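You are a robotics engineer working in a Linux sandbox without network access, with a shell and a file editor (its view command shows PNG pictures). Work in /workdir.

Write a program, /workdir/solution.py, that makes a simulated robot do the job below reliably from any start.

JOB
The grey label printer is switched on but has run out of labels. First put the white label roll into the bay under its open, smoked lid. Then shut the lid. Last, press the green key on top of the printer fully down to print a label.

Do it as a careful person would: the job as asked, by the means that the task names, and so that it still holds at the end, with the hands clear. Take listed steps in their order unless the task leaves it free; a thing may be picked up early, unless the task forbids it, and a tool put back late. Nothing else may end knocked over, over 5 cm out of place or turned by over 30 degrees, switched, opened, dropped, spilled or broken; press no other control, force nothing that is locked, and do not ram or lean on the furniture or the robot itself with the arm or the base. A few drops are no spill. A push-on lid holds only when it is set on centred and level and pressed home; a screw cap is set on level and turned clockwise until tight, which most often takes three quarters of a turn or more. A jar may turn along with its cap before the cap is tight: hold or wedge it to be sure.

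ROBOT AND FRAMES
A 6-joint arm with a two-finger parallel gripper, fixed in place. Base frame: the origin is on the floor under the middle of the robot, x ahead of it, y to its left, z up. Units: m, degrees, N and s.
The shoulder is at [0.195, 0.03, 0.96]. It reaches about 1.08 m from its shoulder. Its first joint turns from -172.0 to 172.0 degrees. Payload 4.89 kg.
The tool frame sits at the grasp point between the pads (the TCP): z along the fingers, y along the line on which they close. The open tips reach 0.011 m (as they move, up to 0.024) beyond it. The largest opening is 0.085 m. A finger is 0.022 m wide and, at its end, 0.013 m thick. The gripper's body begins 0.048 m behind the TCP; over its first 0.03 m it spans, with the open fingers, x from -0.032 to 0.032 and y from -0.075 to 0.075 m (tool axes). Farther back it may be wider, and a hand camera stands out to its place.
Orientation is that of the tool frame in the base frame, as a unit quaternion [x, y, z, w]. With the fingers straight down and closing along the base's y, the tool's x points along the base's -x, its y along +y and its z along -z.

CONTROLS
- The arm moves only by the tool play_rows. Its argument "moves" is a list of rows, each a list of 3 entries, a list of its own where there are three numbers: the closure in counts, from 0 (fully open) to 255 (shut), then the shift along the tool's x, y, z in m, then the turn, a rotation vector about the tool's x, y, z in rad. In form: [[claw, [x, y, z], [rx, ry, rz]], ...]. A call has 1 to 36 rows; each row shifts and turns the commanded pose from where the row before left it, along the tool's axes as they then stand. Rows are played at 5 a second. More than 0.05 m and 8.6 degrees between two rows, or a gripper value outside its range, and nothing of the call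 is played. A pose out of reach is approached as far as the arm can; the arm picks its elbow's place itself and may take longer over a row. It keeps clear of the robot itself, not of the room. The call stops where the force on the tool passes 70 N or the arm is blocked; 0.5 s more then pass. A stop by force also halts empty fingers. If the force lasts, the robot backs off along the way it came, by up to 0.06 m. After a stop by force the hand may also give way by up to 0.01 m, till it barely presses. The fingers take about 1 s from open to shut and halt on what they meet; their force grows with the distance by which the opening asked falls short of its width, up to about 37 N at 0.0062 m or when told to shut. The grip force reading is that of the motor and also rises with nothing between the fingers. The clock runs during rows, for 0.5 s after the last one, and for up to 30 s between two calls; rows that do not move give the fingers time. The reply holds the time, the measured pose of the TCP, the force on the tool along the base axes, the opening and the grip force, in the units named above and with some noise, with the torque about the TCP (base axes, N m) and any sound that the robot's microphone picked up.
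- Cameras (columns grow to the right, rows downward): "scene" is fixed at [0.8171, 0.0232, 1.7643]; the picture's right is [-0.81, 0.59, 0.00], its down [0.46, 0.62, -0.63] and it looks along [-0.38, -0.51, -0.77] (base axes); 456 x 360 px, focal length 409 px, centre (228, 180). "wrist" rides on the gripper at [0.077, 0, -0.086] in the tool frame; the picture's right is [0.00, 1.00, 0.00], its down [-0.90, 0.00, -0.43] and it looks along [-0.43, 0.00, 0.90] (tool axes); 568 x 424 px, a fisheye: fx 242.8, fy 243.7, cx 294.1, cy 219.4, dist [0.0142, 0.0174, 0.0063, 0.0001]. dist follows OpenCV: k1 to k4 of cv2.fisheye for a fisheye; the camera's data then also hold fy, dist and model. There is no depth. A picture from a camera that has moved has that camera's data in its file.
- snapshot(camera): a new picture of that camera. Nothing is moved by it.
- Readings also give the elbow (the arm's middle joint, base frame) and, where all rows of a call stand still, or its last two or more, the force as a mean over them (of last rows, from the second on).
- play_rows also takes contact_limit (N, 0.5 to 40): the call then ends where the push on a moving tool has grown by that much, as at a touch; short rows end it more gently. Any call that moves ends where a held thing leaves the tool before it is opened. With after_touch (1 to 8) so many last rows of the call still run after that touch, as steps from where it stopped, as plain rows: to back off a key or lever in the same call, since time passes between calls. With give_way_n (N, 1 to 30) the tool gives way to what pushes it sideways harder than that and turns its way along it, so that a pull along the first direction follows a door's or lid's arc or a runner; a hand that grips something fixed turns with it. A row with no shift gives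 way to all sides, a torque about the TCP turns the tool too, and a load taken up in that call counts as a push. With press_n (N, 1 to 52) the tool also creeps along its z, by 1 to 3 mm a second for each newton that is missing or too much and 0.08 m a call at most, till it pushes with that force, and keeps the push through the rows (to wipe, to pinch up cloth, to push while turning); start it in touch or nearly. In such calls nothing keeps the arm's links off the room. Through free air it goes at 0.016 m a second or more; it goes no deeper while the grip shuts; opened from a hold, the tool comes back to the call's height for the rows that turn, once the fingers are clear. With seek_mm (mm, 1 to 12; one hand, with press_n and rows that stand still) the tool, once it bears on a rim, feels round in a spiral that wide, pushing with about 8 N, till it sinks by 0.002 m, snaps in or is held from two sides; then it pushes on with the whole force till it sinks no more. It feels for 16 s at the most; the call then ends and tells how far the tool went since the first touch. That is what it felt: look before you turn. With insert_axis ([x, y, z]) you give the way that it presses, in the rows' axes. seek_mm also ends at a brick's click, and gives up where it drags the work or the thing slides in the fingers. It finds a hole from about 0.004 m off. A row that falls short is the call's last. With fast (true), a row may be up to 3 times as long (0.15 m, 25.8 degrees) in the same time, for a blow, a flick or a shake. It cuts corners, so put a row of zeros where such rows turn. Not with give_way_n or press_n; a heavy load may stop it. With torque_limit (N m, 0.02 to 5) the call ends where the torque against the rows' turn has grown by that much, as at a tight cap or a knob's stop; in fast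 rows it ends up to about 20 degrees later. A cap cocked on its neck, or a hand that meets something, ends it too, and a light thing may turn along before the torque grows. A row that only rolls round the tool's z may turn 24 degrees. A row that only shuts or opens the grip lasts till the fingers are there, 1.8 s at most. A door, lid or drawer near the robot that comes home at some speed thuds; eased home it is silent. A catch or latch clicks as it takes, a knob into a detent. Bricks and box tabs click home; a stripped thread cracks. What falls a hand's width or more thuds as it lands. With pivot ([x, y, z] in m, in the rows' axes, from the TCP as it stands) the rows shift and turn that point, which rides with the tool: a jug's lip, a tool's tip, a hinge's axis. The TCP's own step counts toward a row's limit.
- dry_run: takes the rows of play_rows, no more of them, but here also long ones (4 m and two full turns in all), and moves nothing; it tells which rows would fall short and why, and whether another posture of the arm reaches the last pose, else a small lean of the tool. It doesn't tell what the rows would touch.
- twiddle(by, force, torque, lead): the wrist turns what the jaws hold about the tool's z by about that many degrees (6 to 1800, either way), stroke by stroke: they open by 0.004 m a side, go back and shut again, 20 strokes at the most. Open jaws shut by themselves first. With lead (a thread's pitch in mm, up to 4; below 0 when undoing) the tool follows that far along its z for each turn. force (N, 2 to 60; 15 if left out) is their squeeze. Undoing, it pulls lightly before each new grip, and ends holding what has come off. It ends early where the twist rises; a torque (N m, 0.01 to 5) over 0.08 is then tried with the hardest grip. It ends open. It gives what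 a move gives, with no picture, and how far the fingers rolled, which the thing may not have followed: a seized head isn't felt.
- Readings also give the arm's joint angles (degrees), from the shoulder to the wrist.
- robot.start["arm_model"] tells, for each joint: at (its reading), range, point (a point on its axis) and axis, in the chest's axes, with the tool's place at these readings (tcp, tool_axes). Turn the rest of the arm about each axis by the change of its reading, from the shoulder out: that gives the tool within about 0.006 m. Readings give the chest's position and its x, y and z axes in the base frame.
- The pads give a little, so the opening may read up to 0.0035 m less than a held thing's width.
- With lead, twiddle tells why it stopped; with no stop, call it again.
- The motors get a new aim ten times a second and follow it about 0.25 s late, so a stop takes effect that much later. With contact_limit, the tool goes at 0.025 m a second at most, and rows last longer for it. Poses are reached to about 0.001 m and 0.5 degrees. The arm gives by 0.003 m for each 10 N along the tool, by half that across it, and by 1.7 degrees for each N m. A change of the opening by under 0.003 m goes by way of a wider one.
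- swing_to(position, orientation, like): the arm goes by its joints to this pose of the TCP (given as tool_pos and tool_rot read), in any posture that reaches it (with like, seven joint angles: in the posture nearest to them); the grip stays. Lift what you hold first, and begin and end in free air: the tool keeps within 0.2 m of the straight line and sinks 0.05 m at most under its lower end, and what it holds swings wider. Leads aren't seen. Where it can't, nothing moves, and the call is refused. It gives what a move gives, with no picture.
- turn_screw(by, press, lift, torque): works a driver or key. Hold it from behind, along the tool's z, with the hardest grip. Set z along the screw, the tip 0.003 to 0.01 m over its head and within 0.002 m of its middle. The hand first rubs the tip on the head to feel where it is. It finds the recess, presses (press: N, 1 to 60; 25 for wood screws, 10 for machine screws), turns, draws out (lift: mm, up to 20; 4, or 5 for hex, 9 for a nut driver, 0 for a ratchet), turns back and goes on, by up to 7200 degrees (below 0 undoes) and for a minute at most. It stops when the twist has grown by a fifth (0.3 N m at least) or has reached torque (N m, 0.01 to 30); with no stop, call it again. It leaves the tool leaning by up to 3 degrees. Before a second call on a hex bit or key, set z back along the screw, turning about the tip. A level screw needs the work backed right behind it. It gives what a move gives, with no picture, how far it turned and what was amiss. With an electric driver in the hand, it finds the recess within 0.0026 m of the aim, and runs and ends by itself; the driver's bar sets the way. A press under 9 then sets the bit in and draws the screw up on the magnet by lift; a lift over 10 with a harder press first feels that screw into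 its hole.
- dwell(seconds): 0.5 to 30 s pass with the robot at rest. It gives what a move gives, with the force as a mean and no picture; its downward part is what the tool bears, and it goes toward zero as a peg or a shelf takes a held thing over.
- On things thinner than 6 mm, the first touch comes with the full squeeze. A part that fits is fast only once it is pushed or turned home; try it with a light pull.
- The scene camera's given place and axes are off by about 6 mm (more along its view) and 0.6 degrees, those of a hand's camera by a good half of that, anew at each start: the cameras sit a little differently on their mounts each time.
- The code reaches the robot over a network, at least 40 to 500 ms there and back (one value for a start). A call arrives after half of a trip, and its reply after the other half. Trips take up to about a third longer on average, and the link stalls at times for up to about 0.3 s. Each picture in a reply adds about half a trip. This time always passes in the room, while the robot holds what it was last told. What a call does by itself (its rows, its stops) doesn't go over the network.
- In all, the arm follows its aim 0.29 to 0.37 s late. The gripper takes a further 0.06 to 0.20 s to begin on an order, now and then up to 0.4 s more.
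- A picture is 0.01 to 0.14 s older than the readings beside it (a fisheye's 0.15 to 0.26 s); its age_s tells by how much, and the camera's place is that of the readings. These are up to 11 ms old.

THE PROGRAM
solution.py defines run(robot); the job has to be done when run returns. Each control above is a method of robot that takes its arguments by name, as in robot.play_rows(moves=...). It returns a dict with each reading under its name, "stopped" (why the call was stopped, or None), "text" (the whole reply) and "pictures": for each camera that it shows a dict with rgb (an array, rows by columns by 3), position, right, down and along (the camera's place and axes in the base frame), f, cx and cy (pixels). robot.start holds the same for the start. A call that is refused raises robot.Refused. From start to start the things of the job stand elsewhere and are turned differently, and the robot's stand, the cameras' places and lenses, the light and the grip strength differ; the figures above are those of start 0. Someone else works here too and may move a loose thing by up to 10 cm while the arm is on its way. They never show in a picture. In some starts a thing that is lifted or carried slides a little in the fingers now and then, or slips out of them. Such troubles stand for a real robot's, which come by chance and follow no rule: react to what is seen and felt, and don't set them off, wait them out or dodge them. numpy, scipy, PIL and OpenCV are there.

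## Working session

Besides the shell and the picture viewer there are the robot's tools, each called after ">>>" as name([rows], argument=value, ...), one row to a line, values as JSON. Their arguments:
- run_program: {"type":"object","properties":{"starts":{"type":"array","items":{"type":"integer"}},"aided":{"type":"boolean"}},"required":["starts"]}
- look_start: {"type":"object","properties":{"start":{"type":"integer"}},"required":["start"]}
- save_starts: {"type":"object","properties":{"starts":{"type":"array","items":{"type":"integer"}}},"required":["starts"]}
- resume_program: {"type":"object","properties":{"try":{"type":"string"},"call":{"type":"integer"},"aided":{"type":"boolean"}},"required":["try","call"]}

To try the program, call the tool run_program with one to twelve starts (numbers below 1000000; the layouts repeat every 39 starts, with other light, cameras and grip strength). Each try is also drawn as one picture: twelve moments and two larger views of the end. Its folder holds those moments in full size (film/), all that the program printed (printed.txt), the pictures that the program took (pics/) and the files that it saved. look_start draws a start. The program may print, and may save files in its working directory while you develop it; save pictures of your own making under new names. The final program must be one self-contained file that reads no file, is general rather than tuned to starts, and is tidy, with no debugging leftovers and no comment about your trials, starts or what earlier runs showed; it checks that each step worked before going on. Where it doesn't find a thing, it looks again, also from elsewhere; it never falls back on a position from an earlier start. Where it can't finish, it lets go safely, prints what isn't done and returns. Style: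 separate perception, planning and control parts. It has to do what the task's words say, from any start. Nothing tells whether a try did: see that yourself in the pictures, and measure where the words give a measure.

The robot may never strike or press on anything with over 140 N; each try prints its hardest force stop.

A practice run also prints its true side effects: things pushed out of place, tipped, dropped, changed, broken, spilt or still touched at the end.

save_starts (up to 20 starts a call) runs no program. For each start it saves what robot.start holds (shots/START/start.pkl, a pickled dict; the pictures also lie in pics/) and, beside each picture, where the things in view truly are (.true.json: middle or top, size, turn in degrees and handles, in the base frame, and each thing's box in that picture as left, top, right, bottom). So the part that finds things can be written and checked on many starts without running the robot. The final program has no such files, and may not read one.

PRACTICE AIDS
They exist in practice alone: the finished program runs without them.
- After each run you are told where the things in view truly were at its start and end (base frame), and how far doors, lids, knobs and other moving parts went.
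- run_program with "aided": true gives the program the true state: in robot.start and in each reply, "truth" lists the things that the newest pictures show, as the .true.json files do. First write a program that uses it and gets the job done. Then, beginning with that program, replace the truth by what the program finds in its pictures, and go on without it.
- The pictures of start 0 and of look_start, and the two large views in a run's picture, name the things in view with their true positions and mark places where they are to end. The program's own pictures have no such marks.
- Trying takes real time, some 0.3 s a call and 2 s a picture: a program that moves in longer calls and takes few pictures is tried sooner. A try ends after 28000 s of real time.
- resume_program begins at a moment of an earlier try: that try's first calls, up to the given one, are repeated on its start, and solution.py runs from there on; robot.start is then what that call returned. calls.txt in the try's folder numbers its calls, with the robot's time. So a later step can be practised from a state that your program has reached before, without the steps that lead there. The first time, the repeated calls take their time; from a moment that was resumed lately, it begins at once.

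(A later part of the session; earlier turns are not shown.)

```bash
cd /workdir; cat > dev/tr.sh <<'E'
grep -v "^fit_printer -> fit [01].[09]\|likeness" $1/trace.txt | sed 's/ mount \[0. 0. 0.\] \[0. 0. 0.\]//; s/  */ /g' | cut -c1-${2:-190}
E
sh dev/tr.sh runs/012_start38; echo; sh dev/tr.sh runs/012_start19 | sed -n 20,95p
```

```text
== measure_printer
fit_printer -> fit 0.33 n113 [ 403.3 -1104.4 920. ] (0.0s)
fit_printer -> fit 0.50 n130 [ 450.8 -528.5 920. ] (0.0s)
search_printer -> printer [ 480.1 -557.6 920. ] -44.9 (4.9s)
route to [ -1.4 32.9 306.4] h0 l0: [ 272.6 -391.8 306.4] h45 l0 (0.1s)
 play n22 t6 at [ 272.8 -392.1 290.7] h45 l0 err [-494.6 105.7 -15.7] F[-0.1 1. -0.6] gap85.4 ['out of reach, approached as far as the arm can']
!! measure_printer the arm was held up on its way
== get_clear
 play n3 t8 at [ 272.8 -392.1 290.7] h45 l0 err [ 0. 0. -10.] F[ 0.7 -0.4 0.2] gap85.4 ['out of reach, approached as far as the arm can']
== measure_printer
route to [ -1.4 32.9 306.4] h0 l0: [ 272.8 -392.1 306.4] h45 l0 (0.1s)
 play n22 t12 at [ 272.8 -392.1 290.7] h45 l0 err [-494.6 105.7 -15.7] F[-0.9 0.4 -0.6] gap85.4 ['out of reach, approached as far as the arm can']
!! measure_printer the arm was held up on its way
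== get_clear
 play n3 t13 at [ 272.8 -392.1 290.7] h45 l0 err [ 0. 0. -10.] F[0.1 0. 0.2] gap85.4 ['out of reach, approached as far as the arm can']
== measure_printer
route to [ -1.4 32.9 306.4] h0 l0: [ 272.8 -392.1 306.4] h45 l0 (0.2s)
 play n22 t18 at [ 272.8 -392.1 290.7] h45 l0 err [-494.6 105.7 -15.7] F[-0.8 0.3 0.2] gap85.4 ['out of reach, approached as far as the arm can']
!! measure_printer the arm was held up on its way
== get_clear
 play n3 t19 at [ 272.8 -392.1 290.7] h45 l0 err [ 0. 0. -10.] F[0.4 0.1 0.5] gap85.4 ['out of reach, approached as far as the arm can']
== finish

route to [ 0.7 46. 212.5] h0 l0: (0.1s)
 play n4 t41 at [ 1.5 45.7 213.2] h-0 l0 err [-0.8 -0.3 0.6] F[-0.9 0.2 -0.2] gap85.2 
roll_in_bay -> False (1.1s)
== find_roll
search_roll -> [[0.99, pose [ 610.7 -605.2 945.8] yaw 166.8], [0.45, pose [ 362. -893.9 941.3] yaw 0.0 UP], [0.39, pose [ 262.8 -856.8 945.5] yaw 110.0], [0.32, pose [ 417. -815.5 941. ] yaw
search_roll -> [[1.00, pose [ 602.7 -601.9 945.8] yaw -13.7], [0.69, pose [ 379.7 -484.6 946. ] yaw 134.6], [0.65, pose [ 240.8 -861.1 946.1] yaw 135.6], [0.62, pose [ 306.5 -914.2 945.9] ya
search_roll -> [[1.00, pose [ 602.9 -601.9 945.8] yaw -13.5], [0.55, pose [ 620.7 -880.9 945.9] yaw 46.3], [0.49, pose [ 395.1 -816.2 947. ] yaw 24.5], [0.46, pose [ 462.4 -943.3 946.3] yaw 
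route to [-102.6 157.9 253.6] h0 l12: [ 0.8 46.1 251. ] h-0 l0 (0.2s)
 play n14 t57 at [-102. 158.2 253.6] h-0 l12 err [-0.1 -0.6 -0. ] F[0.9 0.1 0.7] gap85.2 
track_roll -> pose [ 602.5 -601.5 945.7] yaw -13.8 (0.1s)
== reach_for
 play n1 t59 at [-101.9 158.1 253.6] h-0 l12 err [-0.2 -0.6 -0. ] F[0.2 0.3 0.4] gap64.3 
route to [-144.8 141.2 114.2] h-59 l30: [-144.8 141.2 254.3] h-59 l30 (0.2s)
 play n20 t65 at [-143.5 141.5 114.4] h-59 l30 err [-0.7 -1.1 0.2] F[-0.8 0.4 0.3] gap64.3 
track_roll -> pose [ 602.9 -601.2 945.7] yaw -13.5 (0.1s)
 play n20 {'contact_limit': 3} t71 at [-111.8 161.3 49.1] h-59 l30 err [-0.7 -1.4 -0.1] F[-0.1 -0.2 0.4] gap64.3 
 play n2 t72 at [-111.9 161.2 49.3] h-59 l30 err [-0.7 -1.3 0.1] F[ 0.2 -0.8 0.7] gap64.3 
search_roll -> [[0.45, pose [ 610. -789.3 948.2] yaw 40.3], [0.38, pose [ 497.7 -754.5 947. ] yaw 3.6]] (1.2s)
search_roll -> [[0.42, pose [ 614. -758.5 957.5] yaw 41.8], [-0.13, pose [ 511.2 -722.2 957.2] yaw 3.4]] (1.1s)
search_roll -> [[0.58, pose [ 547.2 -532.2 983.5] yaw 133.3], [0.35, pose [ 665. -579. 985.7] yaw 121.5]] (1.3s)
search_roll -> [[-0.94, pose [ 799.5 -679.6 1024.8] yaw 33.1]] (0.6s)
track_roll -> None (4.3s)
!! reach_for the roll was not where it was expected
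!! load_roll the roll was not where it was expected
== get_clear
 play n10 t80 at [-145.8 140.1 118.7] h-59 l30 err [-1. -1.2 0.2] F[0.6 0.6 0.1] gap64.3 
== load_roll
 play n1 t85 at [-145.8 140.1 118.6] h-59 l30 err [ 0. 0. -0.1] F[-0.6 -0.7 0.6] gap85.3 
route to [ 0.7 46. 212.5] h0 l0: [-145.8 140.1 216.8] h-59 l30 (0.2s)
 play n20 t90 at [ -0.1 47.1 212.9] h0 l0 err [ 1.4 -0.2 0.4] F[0.3 1. 0.3] gap85.3 
roll_in_bay -> False (1.5s)
== find_roll
search_roll -> [[0.88, pose [ 513.6 -647.3 945.8] yaw 106.5], [0.74, pose [ 392.9 -474.7 946.1] yaw -41.2], [0.34, pose [ 337.2 -896. 941.1] yaw 0.0 UP], [0.33, pose [ 467.2 -960.1 945.4] ya
route to [-13.2 127.1 255. ] h0 l12: [ 0.8 45.8 251. ] h-0 l0 (0.1s)
 play n13 t100 at [-14.2 128.2 255.3] h-0 l12 err [ 1.5 -0.1 0.3] F[ 0.3 0.3 -0.2] gap85.3 
 play n4 t102 at [-13.2 126.7 255.4] h-0 l12 err [-0.2 0.3 0.4] F[-0.4 -0.1 0.3] gap85.3 
search_roll -> [[0.57, pose [ 675.9 -762.1 945.6] yaw 49.0], [0.39, pose [ 395.8 -817.9 947.3] yaw 25.1]] (1.4s)
search_roll -> [[0.57, pose [ 687.4 -775.1 956.1] yaw 43.8], [0.40, pose [ 397.5 -809.7 957. ] yaw 24.7]] (1.4s)
search_roll -> [[0.59, pose [ 662.3 -753.3 985.2] yaw 43.7], [0.30, pose [ 401.9 -785.5 985.5] yaw 23.9]] (1.4s)
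search_roll -> [[0.57, pose [ 360.4 -805.2 1020. ] yaw 0.0 UP], [0.51, pose [ 625.8 -702.4 1024.2] yaw 146.5]] (1.3s)
track_roll -> None (5.6s)
route to [-41.3 -32.9 251. ] h0 l0: (0.1s)
 play n10 t111 at [-41.6 -33.6 250.6] h0 l0 err [-0.3 0.7 -0.4] F[ 0. -0.3 0. ] gap85.3 
search_roll -> [[0.64, pose [ 382.2 -479.1 946.1] yaw 45.3], [0.64, pose [ 344.2 -516.3 946. ] yaw 45.0]] (1.3s)
search_roll -> [[0.61, pose [ 381.6 -478.9 956.1] yaw 45.4], [0.60, pose [ 346. -513.8 956. ] yaw 45.0]] (1.4s)
search_roll -> [[0.61, pose [ 380.1 -478.5 986.2] yaw 45.8], [0.25, pose [ 200.8 -474.9 986. ] yaw 140.5]] (1.4s)
search_roll -> [[0.51, pose [ 372.7 -478.3 1024.2] yaw 134.6], [0.39, pose [ 404.3 -565. 1024.5] yaw 47.2]] (1.3s)
track_roll -> pose [ 382.2 -479.1 946.1] yaw 45.3 (5.6s)
== reach_for
 play n1 t119 at [-41.5 -33.5 250.6] h0 l0 err [-0.3 0.6 -0.4] F[0.2 0.8 0.2] gap64.6 
route to [-31.3 -92.4 126.7] h0 l10: [-31.3 -92.4 252.6] h0 l10 (0.1s)
 play n14 t123 at [-30.9 -92.8 126.2] h1 l10 err [-0.5 0. -0.5] F[0.1 0.4 0.2] gap64.6 
search_roll -> [[0.46, pose [ 214.9 -445.9 946.1] yaw -44.6], [0.44, pose [ 376.2 -476.4 945.5] yaw 43.9]] (1.4s)
search_roll -> [[0.50, pose [ 201.4 -459.8 956.2] yaw 135.3], [0.38, pose [ 371.7 -473.6 956.4] yaw 45.8]] (1.4s)
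search_roll -> [[0.53, pose [ 219.7 -442.8 986.2] yaw -44.3], [0.46, pose [ 360.2 -466.4 986.6] yaw 44.9]] (1.3s)
search_roll -> [[0.47, pose [ 342.7 -455.2 1032.5] yaw 45.0], [-0.10, pose [ 270.7 -652.2 1018.6] yaw 0.0 UP]] (1.4s)
track_roll -> None (5.5s)
!! reach_for the roll was not where it was expected
!! load_roll the roll was not where it was expected
== get_clear
 play n8 t132 at [ -30.2 -104.1 188.6] h1 l10 err [-1.2 -0.2 -0.2] F[ 0.1 -0.6 -0.2] gap64.6 
== load_roll
 play n1 t136 at [ -30.2 -104.1 188.5] h1 l10 err [ 0. 0. -0.1] F[-0.7 1. 0.2] gap85.1 
route to [ 0.7 46. 212.5] h0 l0: [ -30.2 -104.1 214.4] h1 l10 (0.1s)
 play n13 t140 at [ 0.6 46.3 211.8] h-0 l0 err [ 0.3 -0.2 -0.7] F[0. 1.4 0.8] gap85.1 
roll_in_bay -> False (1.3s)
== find_roll
search_roll -> [[0.88, pose [ 513.6 -647.3 945.8] yaw 106.3], [0.76, pose [ 392.9 -474.8 946.1] yaw -41.2], [0.37, pose [ 337.5 -895.7 941.1] yaw 0.0 UP], [0.32, pose [ 467.2 -960.1 945.4] y
route to [-13. 126.9 255. ] h0 l12: [ 0.9 45.9 251. ] h0 l0 (0.1s)
 play n13 t149 at [-14.1 128.2 254.3] h-0 l12 err [ 1.6 -0.1 -0.7] F[ 0.4 0.6 -0.2] gap85.1 
 play n4 t151 at [-13. 126.8 255.2] h-0 l12 err [-0.1 0.1 0.2] F[-0.1 -0.3 0.6] gap85.1 
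search_roll -> [[0.56, pose [ 696.1 -783.1 946.3] yaw 42.8], [0.39, pose [ 395.6 -818.1 947.3] yaw 26.9]] (1.4s)
search_roll -> [[0.59, pose [ 687.6 -775.7 956.1] yaw 42.9], [0.38, pose [ 397.4 -809.8 957. ] yaw 25.1]] (1.4s)
search_roll -> [[0.48, pose [ 664.5 -751.8 985.4] yaw 48.6], [0.34, pose [ 402.1 -785.6 985.4] yaw 24.2]] (1.4s)
search_roll -> [[0.54, pose [ 360.4 -805.4 1020. ] yaw 0.0 UP], [0.52, pose [ 630.7 -706. 1024.4] yaw 145.8]] (1.3s)
track_roll -> None (5.5s)
```

```bash
cd /workdir; sh dev/tr.sh runs/012_start29 | sed -n 20,62p; echo;  sh dev/tr.sh runs/012_start34 | sed -n 24,110p
```

```text
 play n4 t37 at [ 0.2 45.7 212.8] h0 l0 err [-0.2 -0.3 0.2] F[ 0.1 -0.2 -0.1] gap85.3 
roll_in_bay -> False (1.3s)
== find_roll
search_roll -> [[0.98, pose [ 684.1 -609.8 945.6] yaw 71.3], [0.58, pose [ 972.6 -644.2 945.7] yaw 139.7], [0.58, pose [1015. -596.7 945.6] yaw -39.6], [0.55, pose [1025.2 -183.7 941. ] yaw 
search_roll -> [[1.00, pose [ 671.7 -600.3 945.7] yaw 71.2], [0.65, pose [ 451.6 -489.4 945.6] yaw 44.6], [0.56, pose [ 380.8 -915.6 946.1] yaw 149.4], [0.51, pose [ 883.5 -1020.3 946.2] yaw
search_roll -> [[1.00, pose [ 671.6 -599.9 945.8] yaw 72.3], [0.56, pose [ 691.4 -882.9 945.6] yaw 44.9], [0.53, pose [ 924.7 -637.9 945.5] yaw 37.4], [0.48, pose [ 467. -816.6 947.1] yaw 25
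route to [-130.8 132.8 262.1] h60 l12: [ -0.1 45.8 251. ] h-0 l0 (0.2s)
 play n18 t52 at [-130.2 134.3 262.3] h60 l12 err [ 0.6 -1.5 0.3] F[-0.2 -0.1 -0.6] gap85.3 
 play n4 t54 at [-130.5 132. 262.3] h60 l12 err [-0.8 0.3 0.3] F[ 0.5 0.2 -0.1] gap85.3 
track_roll -> pose [ 670.9 -600.1 945.9] yaw 72.7 (0.1s)
== reach_for
 play n1 t56 at [-130.6 131.3 262.4] h60 l12 err [-1.2 0.9 0.4] F[-0.6 0. -0.3] gap64.4 
route to [-100.4 164.3 98.2] h-152 l0: [-100.4 164.3 262.5] h-152 l20 (0.5s)
 play n40 t66 at [-100. 163.5 98.9] h-152 l0 err [-0.8 0.3 0.7] F[ 0.2 -0.5 -0.5] gap64.4 
search_roll -> [[1.00, pose [ 631. -671. 946.5] yaw 50.3], [0.38, pose [ 750.7 -770.1 945.6] yaw 81.9]] (1.3s)
track_roll -> pose [ 631. -671. 946.5] yaw 50.3 (1.5s)
!! reach_for there is no clear way for the hand
!! load_roll there is no clear way for the hand
== get_clear
 play n10 t76 at [-101.7 162.5 136.8] h-152 l0 err [ -0.3 2.2 -41.4] F[ 0.1 -0.8 0.1] gap64.4 ['out of reach, approached as far as the arm can']
== load_roll
 play n1 t80 at [-101.7 162.3 136.8] h-152 l0 err [-0.2 0.1 0. ] F[ 1. -0.1 -0.4] gap85.1 
route to [ -0.1 45.6 212.3] h0 l0: [-101.7 162.5 221.1] h-152 l25 (0.6s)
 play n32 t88 at [ -0. 44. 213.6] h-0 l0 err [-1.1 1.1 1.3] F[0.1 0. 0. ] gap85.1 
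 play n4 t90 at [ 0.1 44.9 212.3] h0 l0 err [-0.6 0.4 0. ] F[-0.2 0.2 0.3] gap85.1 
roll_in_bay -> False (1.5s)
== find_roll
search_roll -> [[0.90, pose [ 652.1 -678.8 945.1] yaw 53.5], [0.57, pose [ 973. -647.2 945.6] yaw 7.2], [0.51, pose [ 812.3 -270.9 945.9] yaw 19.3], [0.49, pose [ 553.2 -343.8 945.6] yaw 109
route to [-38.6 142.3 256.1] h0 l24: [ -0.3 45.3 251. ] h0 l0 (0.1s)
 play n14 t100 at [-38.2 141.9 255.1] h0 l24 err [-0.6 -0. -1. ] F[ 0.6 -0.1 1. ] gap85.1 
search_roll -> [[0.59, pose [ 803.2 -773.8 946.1] yaw 44.0], [0.46, pose [ 704.3 -843.7 946.4] yaw 57.0]] (1.4s)
search_roll -> [[0.60, pose [ 794.2 -766.8 955.9] yaw 43.9], [0.44, pose [ 699.1 -834.9 956.2] yaw 49.2]] (1.4s)
search_roll -> [[0.45, pose [ 736.5 -750.7 984.7] yaw 46.8], [0.23, pose [ 474. -770.4 986.2] yaw 113.5]] (1.4s)
search_roll -> [[0.61, pose [ 530.9 -854.9 1022.3] yaw 67.6], [0.53, pose [ 810. -609.3 1022. ] yaw 45.7]] (1.4s)
track_roll -> None (5.7s)
route to [-227.9 242.2 282.3] h-60 l36: (0.1s)
 play n13 t110 at [-227. 241.9 281.1] h-60 l36 err [-0.9 -0.3 -1.2] F[-0.7 -0.1 0.1] gap85.1 
 play n4 t112 at [-227.9 242.1 282. ] h-60 l36 err [-0.1 0.1 -0.3] F[ 0.8 -0.1 0.9] gap85.1 
search_roll -> [[0.70, pose [ 962.8 -620.4 946.8] yaw 49.6], [0.58, pose [1004.4 -574.1 946.9] yaw 46.7]] (1.4s)
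search_roll -> [[0.68, pose [ 957.8 -615.4 956.5] yaw 49.4], [0.60, pose [ 997.7 -570.9 956.6] yaw 46.9]] (1.3s)
search_roll -> [[0.72, pose [ 942.7 -600.6 985.2] yaw 49.4], [0.61, pose [ 978.2 -561.2 985.2] yaw 46.6]] (1.1s)
search_roll -> [[0.46, pose [ 809.8 -846.6 1024.5] yaw 115.8], [0.43, pose [ 918.6 -568.5 1019.3] yaw 0.0 UP]] (1.3s)
track_roll -> pose [ 942.7 -600.6 985.2] yaw 49.4 (5.3s)

search_roll -> [[0.94, pose [ 397.4 -393.5 946.2] yaw 95.5], [0.73, pose [ 301.1 -495.1 946.4] yaw 135.0], [0.57, pose [ 882.6 -154.2 941.6] yaw 0.0 UP], [0.48, pose [1018.5 -115.4 946.6] ya
search_roll -> [[0.96, pose [ 402.7 -387.9 946.2] yaw 95.2], [0.73, pose [ 208.8 -828.6 946.3] yaw 46.8], [0.67, pose [ 345.7 -450.6 946.3] yaw 44.6], [0.63, pose [ 272.4 -878.5 946.2] yaw 1
search_roll -> [[1.00, pose [ 402.9 -387.6 946.1] yaw 95.5], [0.63, pose [ 586.5 -847.6 946.2] yaw 48.1], [0.45, pose [ 360.6 -781.5 947.2] yaw 24.5], [0.37, pose [ 427.9 -908.6 946.7] yaw -
route to [-110.8 -38.2 251. ] h0 l0: [ 0.5 45.5 251. ] h-0 l0 (0.1s)
 play n14 t52 at [-110.3 -37.6 251.1] h0 l0 err [ 0.1 -0.8 0.1] F[-0.5 -0.2 0. ] gap85.3 
track_roll -> pose [ 402.7 -387.9 946.1] yaw 95.6 (0.1s)
== reach_for
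 play n1 t54 at [-110.3 -37.6 251.1] h0 l0 err [ 0.1 -0.8 0.1] F[0. 0.4 0.2] gap64.3 
route to [-150.3 -42.6 114.2] h-129 l30: [-150.3 -42.6 254.1] h-129 l30 (0.3s)
 play n29 t61 at [-149.4 -43.4 114.5] h-129 l30 err [-1.2 -0. 0.2] F[ 1.3 1. -0.1] gap64.3 
track_roll -> pose [ 403.6 -387.5 946.4] yaw 95.4 (0.1s)
 play n20 {'contact_limit': 3} t66 at [-120.9 -66.1 49.4] h-129 l30 err [-1. -0.9 -0.2] F[-0.3 -0.9 -0.6] gap64.3 
 play n2 t68 at [-121. -66. 49.4] h-129 l30 err [-0.9 -0.9 -0.2] F[ 0.7 -0.4 1.2] gap64.3 
search_roll -> [[0.20, pose [ 411.5 -327.1 945.1] yaw 161.7], [0.12, pose [ 319.3 -408.9 941.6] yaw 0.0 UP]] (1.4s)
search_roll -> [[0.22, pose [ 403.4 -383.6 954.3] yaw 86.6], [-1.19, pose [ 431.1 -217.9 956.1] yaw 44.1]] (1.5s)
search_roll -> [[0.29, pose [ 433.8 -379.2 983. ] yaw 163.0], [0.18, pose [ 434.7 -382.4 986.4] yaw 117.6]] (1.2s)
search_roll -> [] (0.1s)
track_roll -> None (4.2s)
!! reach_for the roll was not where it was expected
!! load_roll the roll was not where it was expected
== get_clear
 play n10 t75 at [-152.4 -41. 118.7] h-129 l30 err [-0.8 -0.2 -0.1] F[-0.2 -0.7 0.5] gap64.3 
== load_roll
 play n1 t80 at [-152.4 -41. 118.7] h-129 l30 err [0. 0. 0.] F[0.7 0.7 0.4] gap85.0 
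route to [ 0.5 45.6 212.3] h0 l0: [-152.4 -41. 216.4] h-129 l30 (0.2s)
 play n28 t86 at [ -0.1 45.7 212.8] h-0 l0 err [0.5 0.3 0.4] F[-0.5 0.5 -0.1] gap85.0 
roll_in_bay -> False (1.5s)
== find_roll
search_roll -> [[0.93, pose [ 397.6 -393.5 946.2] yaw 95.1], [0.48, pose [612. 37.3 946. ] yaw 16.1], [0.48, pose [ 286. -166. 941.7] yaw 0.0 UP], [0.42, pose [342.5 10.9 946.2] yaw 112.8]] 
route to [-102.6 -37.6 251. ] h0 l0: [ 0.8 46. 251. ] h0 l0 (0.1s)
 play n14 t95 at [-102.2 -37.4 251.8] h0 l0 err [-0.1 -0.4 0.8] F[-0.6 -0.3 0.5] gap85.0 
track_roll -> pose [ 403. -387.7 946.2] yaw 95.8 (0.1s)
== reach_for
 play n1 t97 at [-102.2 -37.4 251.8] h0 l0 err [-0.1 -0.4 0.8] F[-0.6 0.3 0.8] gap64.6 
route to [-150.4 -42.4 114.3] h-129 l30: [-150.4 -42.4 254.1] h-129 l30 (0.3s)
 play n29 t104 at [-149.9 -41.5 114.1] h-129 l30 err [ 0.3 -0.9 -0.3] F[-0.4 0. 0.3] gap64.6 
track_roll -> pose [ 404.1 -387.7 946.5] yaw 95.5 (0.1s)
 play n20 {'contact_limit': 3} t110 at [-122.1 -65.7 49.1] h-129 l30 err [-0.3 0.3 -0.6] F[ 1.3 -0.9 -0.6] gap64.6 
 play n2 t111 at [-122.2 -65.7 49.1] h-129 l30 err [-0.2 0.4 -0.6] F[ 0.1 -1. -0.2] gap64.6 
search_roll -> [[0.16, pose [ 416.3 -329. 945.9] yaw 162.5], [0.14, pose [ 319.2 -410.3 941.6] yaw 0.0 UP]] (1.4s)
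search_roll -> [[0.15, pose [ 390.2 -394.4 951.4] yaw 0.0 UP], [-0.74, pose [ 432.8 -217. 956.1] yaw 43.7]] (1.3s)
search_roll -> [[0.31, pose [ 440.2 -386.2 984.9] yaw 32.7], [0.27, pose [ 462.8 -389.1 991.6] yaw 93.0]] (1.2s)
search_roll -> [] (0.0s)
track_roll -> pose [ 395.4 -390.1 944.6] yaw 94.3 (4.0s)
 play n9 t118 at [-150.3 -42. 114.3] h-129 l30 err [ 0.2 -0.3 -0.1] F[-0.4 0.5 -0.4] gap64.6 
track_roll -> pose [ 403.1 -387.7 945.7] yaw 95.7 (0.1s)
route to [-150.4 -42.2 113.8] h-129 l30: [-150.4 -42.4 126.2] h-129 l30 (0.1s)
 play n8 t121 at [-150.2 -42.2 114. ] h-129 l30 err [-0.2 -0.1 0.2] F[ 0.4 0.1 -0.6] gap64.6 
track_roll -> pose [ 403.7 -387.5 946.1] yaw 95.4 (0.1s)
 play n20 {'contact_limit': 3} t127 at [-121.6 -66.2 49.1] h-129 l30 err [-0.6 0.1 -0.2] F[ 0.1 -0.3 0. ] gap64.6 
 play n2 t128 at [-121.7 -66.1 49.2] h-129 l30 err [-0.5 0.1 -0.1] F[ 0.3 -0.4 -0.3] gap64.6 
search_roll -> [[0.16, pose [ 413.1 -323.7 944.9] yaw 157.9], [0.12, pose [ 319.3 -408.4 941.6] yaw 0.0 UP]] (1.2s)
search_roll -> [[0.42, pose [ 386.5 -193.1 957.1] yaw 1.3], [0.23, pose [ 392. -390.6 954.6] yaw 12.9]] (1.3s)
search_roll -> [[0.40, pose [ 434.3 -378.9 982.2] yaw -16.6], [0.40, pose [ 433.9 -378.9 981.7] yaw 163.9]] (1.1s)
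search_roll -> [] (0.0s)
track_roll -> pose [ 404.4 -387. 946.6] yaw 95.3 (3.8s)
 play n1 t134 at [-121.7 -66.1 49.2] h-129 l30 err [-0.5 0.1 -0.1] F[ 0.7 -0.4 -0.1] gap42.7 
 play n9 t137 at [-149.5 -41.9 113.8] h-129 l30 err [-0.5 -0.8 -0. ] F[ 0. -0.2 -1.5] gap42.7 
== put_roll_into_bay
route to [ 0. 47.8 165. ] h0 l0: [-150.4 -42.2 157.9] h-129 l30 (0.3s)
 play n27 t140 at [-111.6 -20.5 159.5] h-97 l22 err [ 30.5 127.2 -5.5] F[-1.2 0.7 -0.1] gap0.0 stopped in row 12: the held thing left the tool; the command thud 
!! put_roll_into_bay the roll slipped out of the fingers
!! load_roll the roll slipped out of the fingers
== get_clear
 play n6 t142 at [-123.2 -11.5 195.3] h-97 l23 err [-0.4 0.5 -0.4] F[ 0.4 -0.1 0.3] gap0.0 
== load_roll
 play n1 t147 at [-123.1 -11.5 195.3] h-97 l23 err [ 0. -0.1 0. ] F[ 0.1 -0.9 0.4] gap85.1 
route to [ 0.5 45.6 212.3] h0 l0: [-123.2 -11.5 226.7] h-97 l23 (0.2s)
 play n22 t152 at [ -0.2 46.5 212.5] h-0 l0 err [ 1.1 -0.1 0.1] F[-0.5 0.6 0. ] gap84.8 
roll_in_bay -> False (1.3s)
== find_roll
search_roll -> [[0.49, pose [ 287.2 -166.6 941.7] yaw 0.0 UP], [0.48, pose [611.7 36.4 946. ] yaw 16.5], [0.48, pose [343.7 -82.5 946.3] yaw 26.0], [0.43, pose [342.6 11.1 946.3] yaw 112.6]]
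route to [ 6.4 24.8 311. ] h-14 l0: [ 0.3 45.4 311. ] h-0 l0 (0.1s)
 play n13 t161 at [ 5.1 25.5 311. ] h-13 l0 err [ 1.4 0.4 -0.1] F[ 0. -0.4 -0.6] gap84.8 
search_roll -> [[0.99, pose [ 439.2 -383.4 946.2] yaw 97.2], [0.67, pose [ 207. -825.2 946.4] yaw 136.3], [0.66, pose [ 272. -878.3 946.1] yaw 145.2], [0.49, pose [ 864.9 -533.6 946.2] yaw 1
route to [-139.3 -15.5 251.1] h0 l0: [-139.3 -15.5 311. ] h0 l0 (0.1s)
 play n14 t168 at [-140.2 -15. 251.1] h0 l0 err [ 1.1 0.3 -0. ] F[ 0. 0.9 -1.2] gap84.8 
track_roll -> pose [ 438.9 -383.2 946.4] yaw 97.2 (0.1s)
== reach_for
 play n1 t170 at [-140.3 -15.1 251.1] h0 l0 err [ 1.1 0.4 -0. ] F[-0.5 0.3 0.1] gap64.0 
route to [-139.6 -52.7 128.1] h52 l0: [-139.6 -52.7 251.1] h52 l0 (0.1s)
 play n19 t174 at [-140.5 -52.6 128.5] h52 l0 err [0.7 0.6 0.3] F[-0.1 0.4 -0.5] gap64.0 
track_roll -> pose [ 438.9 -383.6 946.6] yaw 97.2 (0.1s)
 play n20 {'contact_limit': 3} t180 at [-139.8 -50.8 53.6] h52 l0 err [ 1.5 -0.8 0.2] F[0. 0. 1.] gap64.0 
 play n2 t181 at [-140.1 -51. 53.7] h52 l0 err [ 1.5 -0.4 0.3] F[-0.7 0.3 1.1] gap64.0 
 play n4 t182 at [-138.8 -53. 53.6] h52 l0 err [-0.8 0. 0.2] F[ 0. -0.4 0.2] gap64.0 
track_roll -> pose [ 439. -383.9 946.8] yaw 97.3 (0.1s)
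```

```bash
cd /workdir; wc -l src/*.py; cat src/a_geometry.py; cat dev/build.sh
```

```text
  183 src/a_geometry.py
  376 src/b_perception.py
  218 src/c_planning.py
  120 src/d_control.py
  277 src/e_job.py
   58 src/z_debug.py
 1232 total
"""Load a label printer: put the roll into the bay, shut the lid, press the print key.

The file has five parts: geometry, perception, planning, control and the job itself.
Lengths are in metres and angles in radians; tables of dimensions are given in millimetres.
"""
import contextlib
import copy
import itertools
from dataclasses import dataclass
from functools import partial

import cv2
import numpy as np
from scipy.ndimage import map_coordinates
from scipy.spatial.transform import Rotation

# ======================================================================================
# Geometry
# ======================================================================================

MM = 1e-3
DEG = np.pi / 180
X, Y, Z = np.eye(3)

COUNTER_HEIGHT = 0.92          # nominal; the printer's foot gives the measured one

ROLL_RADIUS = 26 * MM
ROLL_WIDTH = 43 * MM


def unit(vectors):
    return vectors / np.maximum(np.linalg.norm(vectors, axis=-1, keepdims=True), 1e-12)


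def wrap(angle):
    return (angle + np.pi) % (2 * np.pi) - np.pi


def bearing(vector):
    return np.arctan2(vector[1], vector[0])


def turn(axis, angle):
    return cv2.Rodrigues(np.asarray(axis, float) * angle)[0]


class Pose:
    """A frame: its origin and its axes (the columns of a matrix)."""

    def __init__(self, position, axes=np.eye(3)):
        self.position = np.array(position, float)
        self.axes = np.array(axes, float)

    def __matmul__(self, other):
        return Pose(self.place(other.position), self.axes @ other.axes)

    def inverse(self):
        return Pose(-self.position @ self.axes, self.axes.T)

    def place(self, points):
        """Points given in this frame, in the frame around it."""
        return np.asarray(points) @ self.axes.T + self.position

    def local(self, points):
        return (np.asarray(points) - self.position) @ self.axes

    def shifted(self, shift):
        return Pose(self.position + shift, self.axes)

    def nudged(self, step):
        """Moved by a step (shift and rotation vector) along its own axes."""
        return self @ Pose(step[:3], turn(step[3:6], 1))

    def step_to(self, other):
        relative = self.inverse() @ other
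        return np.r_[relative.position, Rotation.from_matrix(relative.axes).as_rotvec()]

    def distance(self, other):
        return np.linalg.norm(other.position - self.position)

    def angle(self, other):
        return np.linalg.norm(self.step_to(other)[3:])


class Solid:
    """Boxes that are aligned with one frame; each is (x0, x1, y0, y1, z0, z1) in millimetres."""

    def __init__(self, frame, boxes):
        self.frame = frame
        bounds = np.array(boxes, float).reshape(-1, 3, 2) * MM
        self.low, self.high = bounds.min(2), bounds.max(2)

    def hides(self, eye, points, beyond=1.0):
        """Whether the line from the eye to each point (or so many times as far) meets a box."""
        origin = self.frame.local(eye)
        rays = (self.frame.local(points) - origin)[:, None] + 1e-12
        first, second = (self.low - origin) / rays, (self.high - origin) / rays
        enter, leave = np.minimum(first, second).max(2), np.maximum(first, second).min(2)
        return ((enter < leave) & (leave > 0) & (enter < beyond)).any(1)

    def distance(self, points):
        local = self.frame.local(points)[:, None]
        outside = np.maximum(np.maximum(self.low - local, local - self.high), 0)
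        return np.linalg.norm(outside, axis=2).min(1)

    def skin(self, spacing=12 * MM):
        """Points spread over the faces of the boxes."""
        points = []
        for low, high in zip(self.low, self.high):
            ticks = [np.linspace(a, b, int((b - a) / spacing) + 2) for a, b in zip(low, high)]
            grid = np.stack(np.meshgrid(*ticks), -1).reshape(-1, 3)
            points.append(grid[((grid == low) | (grid == high)).any(1)])
        return self.frame.place(np.vstack(points))


def stands_upright(roll):
    """The roll's frame has its origin in the middle and its x along the axis."""
    return abs(roll.axes[2, 0]) > np.cos(45 * DEG)


def roll_solid(roll):
    return Solid(roll, [(-22, 22, -26, 26, -15, 15), (-22, 22, -15, 15, -26, 26),
                        (-22, 22, -21, 21, -21, 21)])


def finger_reach(gap):
    """How far the finger tips stand out beyond the TCP at this opening."""
    return np.interp(gap, [0, 43 * MM, 62 * MM, 85 * MM], [24 * MM, 22 * MM, 19 * MM, 11 * MM])


def hand_solid(tool, gap, with_camera=True):
    inner, tip = gap / 2 / MM, finger_reach(gap) / MM
    boxes = [(-32, 32, -42, 42, -80, -48), (-42, 42, -42, 42, -240, -80),
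             (-58, -30, -18, 18, -125, -85)]
    for side in (-1, 1):
        boxes += [(-11, 11, side * inner, side * (inner + 14), -25, tip),
                  (-19, 19, side * max(inner - 8, 0), side * min(inner + 48, 75), -95, -22)]
    return Solid(tool, boxes + [(42, 100, -16, 16, -120, -78)] * with_camera)


class Printer:
    """The printer's frame: origin under its middle, y from the keys to the lid's hinge, z up."""

    TOP = 78 * MM
    BAY = np.array([0, 50, 12]) * MM           # middle of the bay's floor
    BAY_HALF_SIZE = np.array([35, 39]) * MM
    KEY = np.array([28, -25, 83]) * MM         # middle of the key's top
    KEY_TRAVEL = 2 * MM
    HINGE = np.array([0, 100, 82]) * MM
    LID_OPEN = 95 * DEG

    def __init__(self, frame, lid_angle=LID_OPEN):
        self.frame = frame
        self.lid_angle = lid_angle

    @property
    def level(self):
        return self.frame.position[2]

    @property
    def heading(self):
        return bearing(self.frame.axes[:, 1])

    def lid_frame(self, angle):
        """Origin on the hinge, -y along the lid, z out of its outer face."""
        return self.frame @ Pose(self.HINGE, turn(X, -angle))

    def body(self):
        return Solid(self.frame, [(-55, 55, -100, 100, 0, 10), (-55, 55, -50, 100, 0, 78),
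                                  (-27, -12, -32, -18, 78, 90), (16, 40, -33, -17, 78, 83)])

    def lid(self):
        return Solid(self.lid_frame(self.lid_angle),
                     [(-52, 52, -92, 0, -4, 4), (-18, 18, -102, -86, 0, 11)])

    def solids(self):
        return [self.body(), self.lid()]

    def bay_holds(self, point):
        local = self.frame.local(point) - self.BAY
        return np.all(np.abs(local[:2]) < self.BAY_HALF_SIZE) and local[2] < self.TOP - self.BAY[2]


cd /workdir; cat src/[a-e]_*.py > dev/sol.py
if [ "$1" = final ]; then cp dev/sol.py solution.py; else cat dev/sol.py src/z_debug.py > solution.py; fi
```

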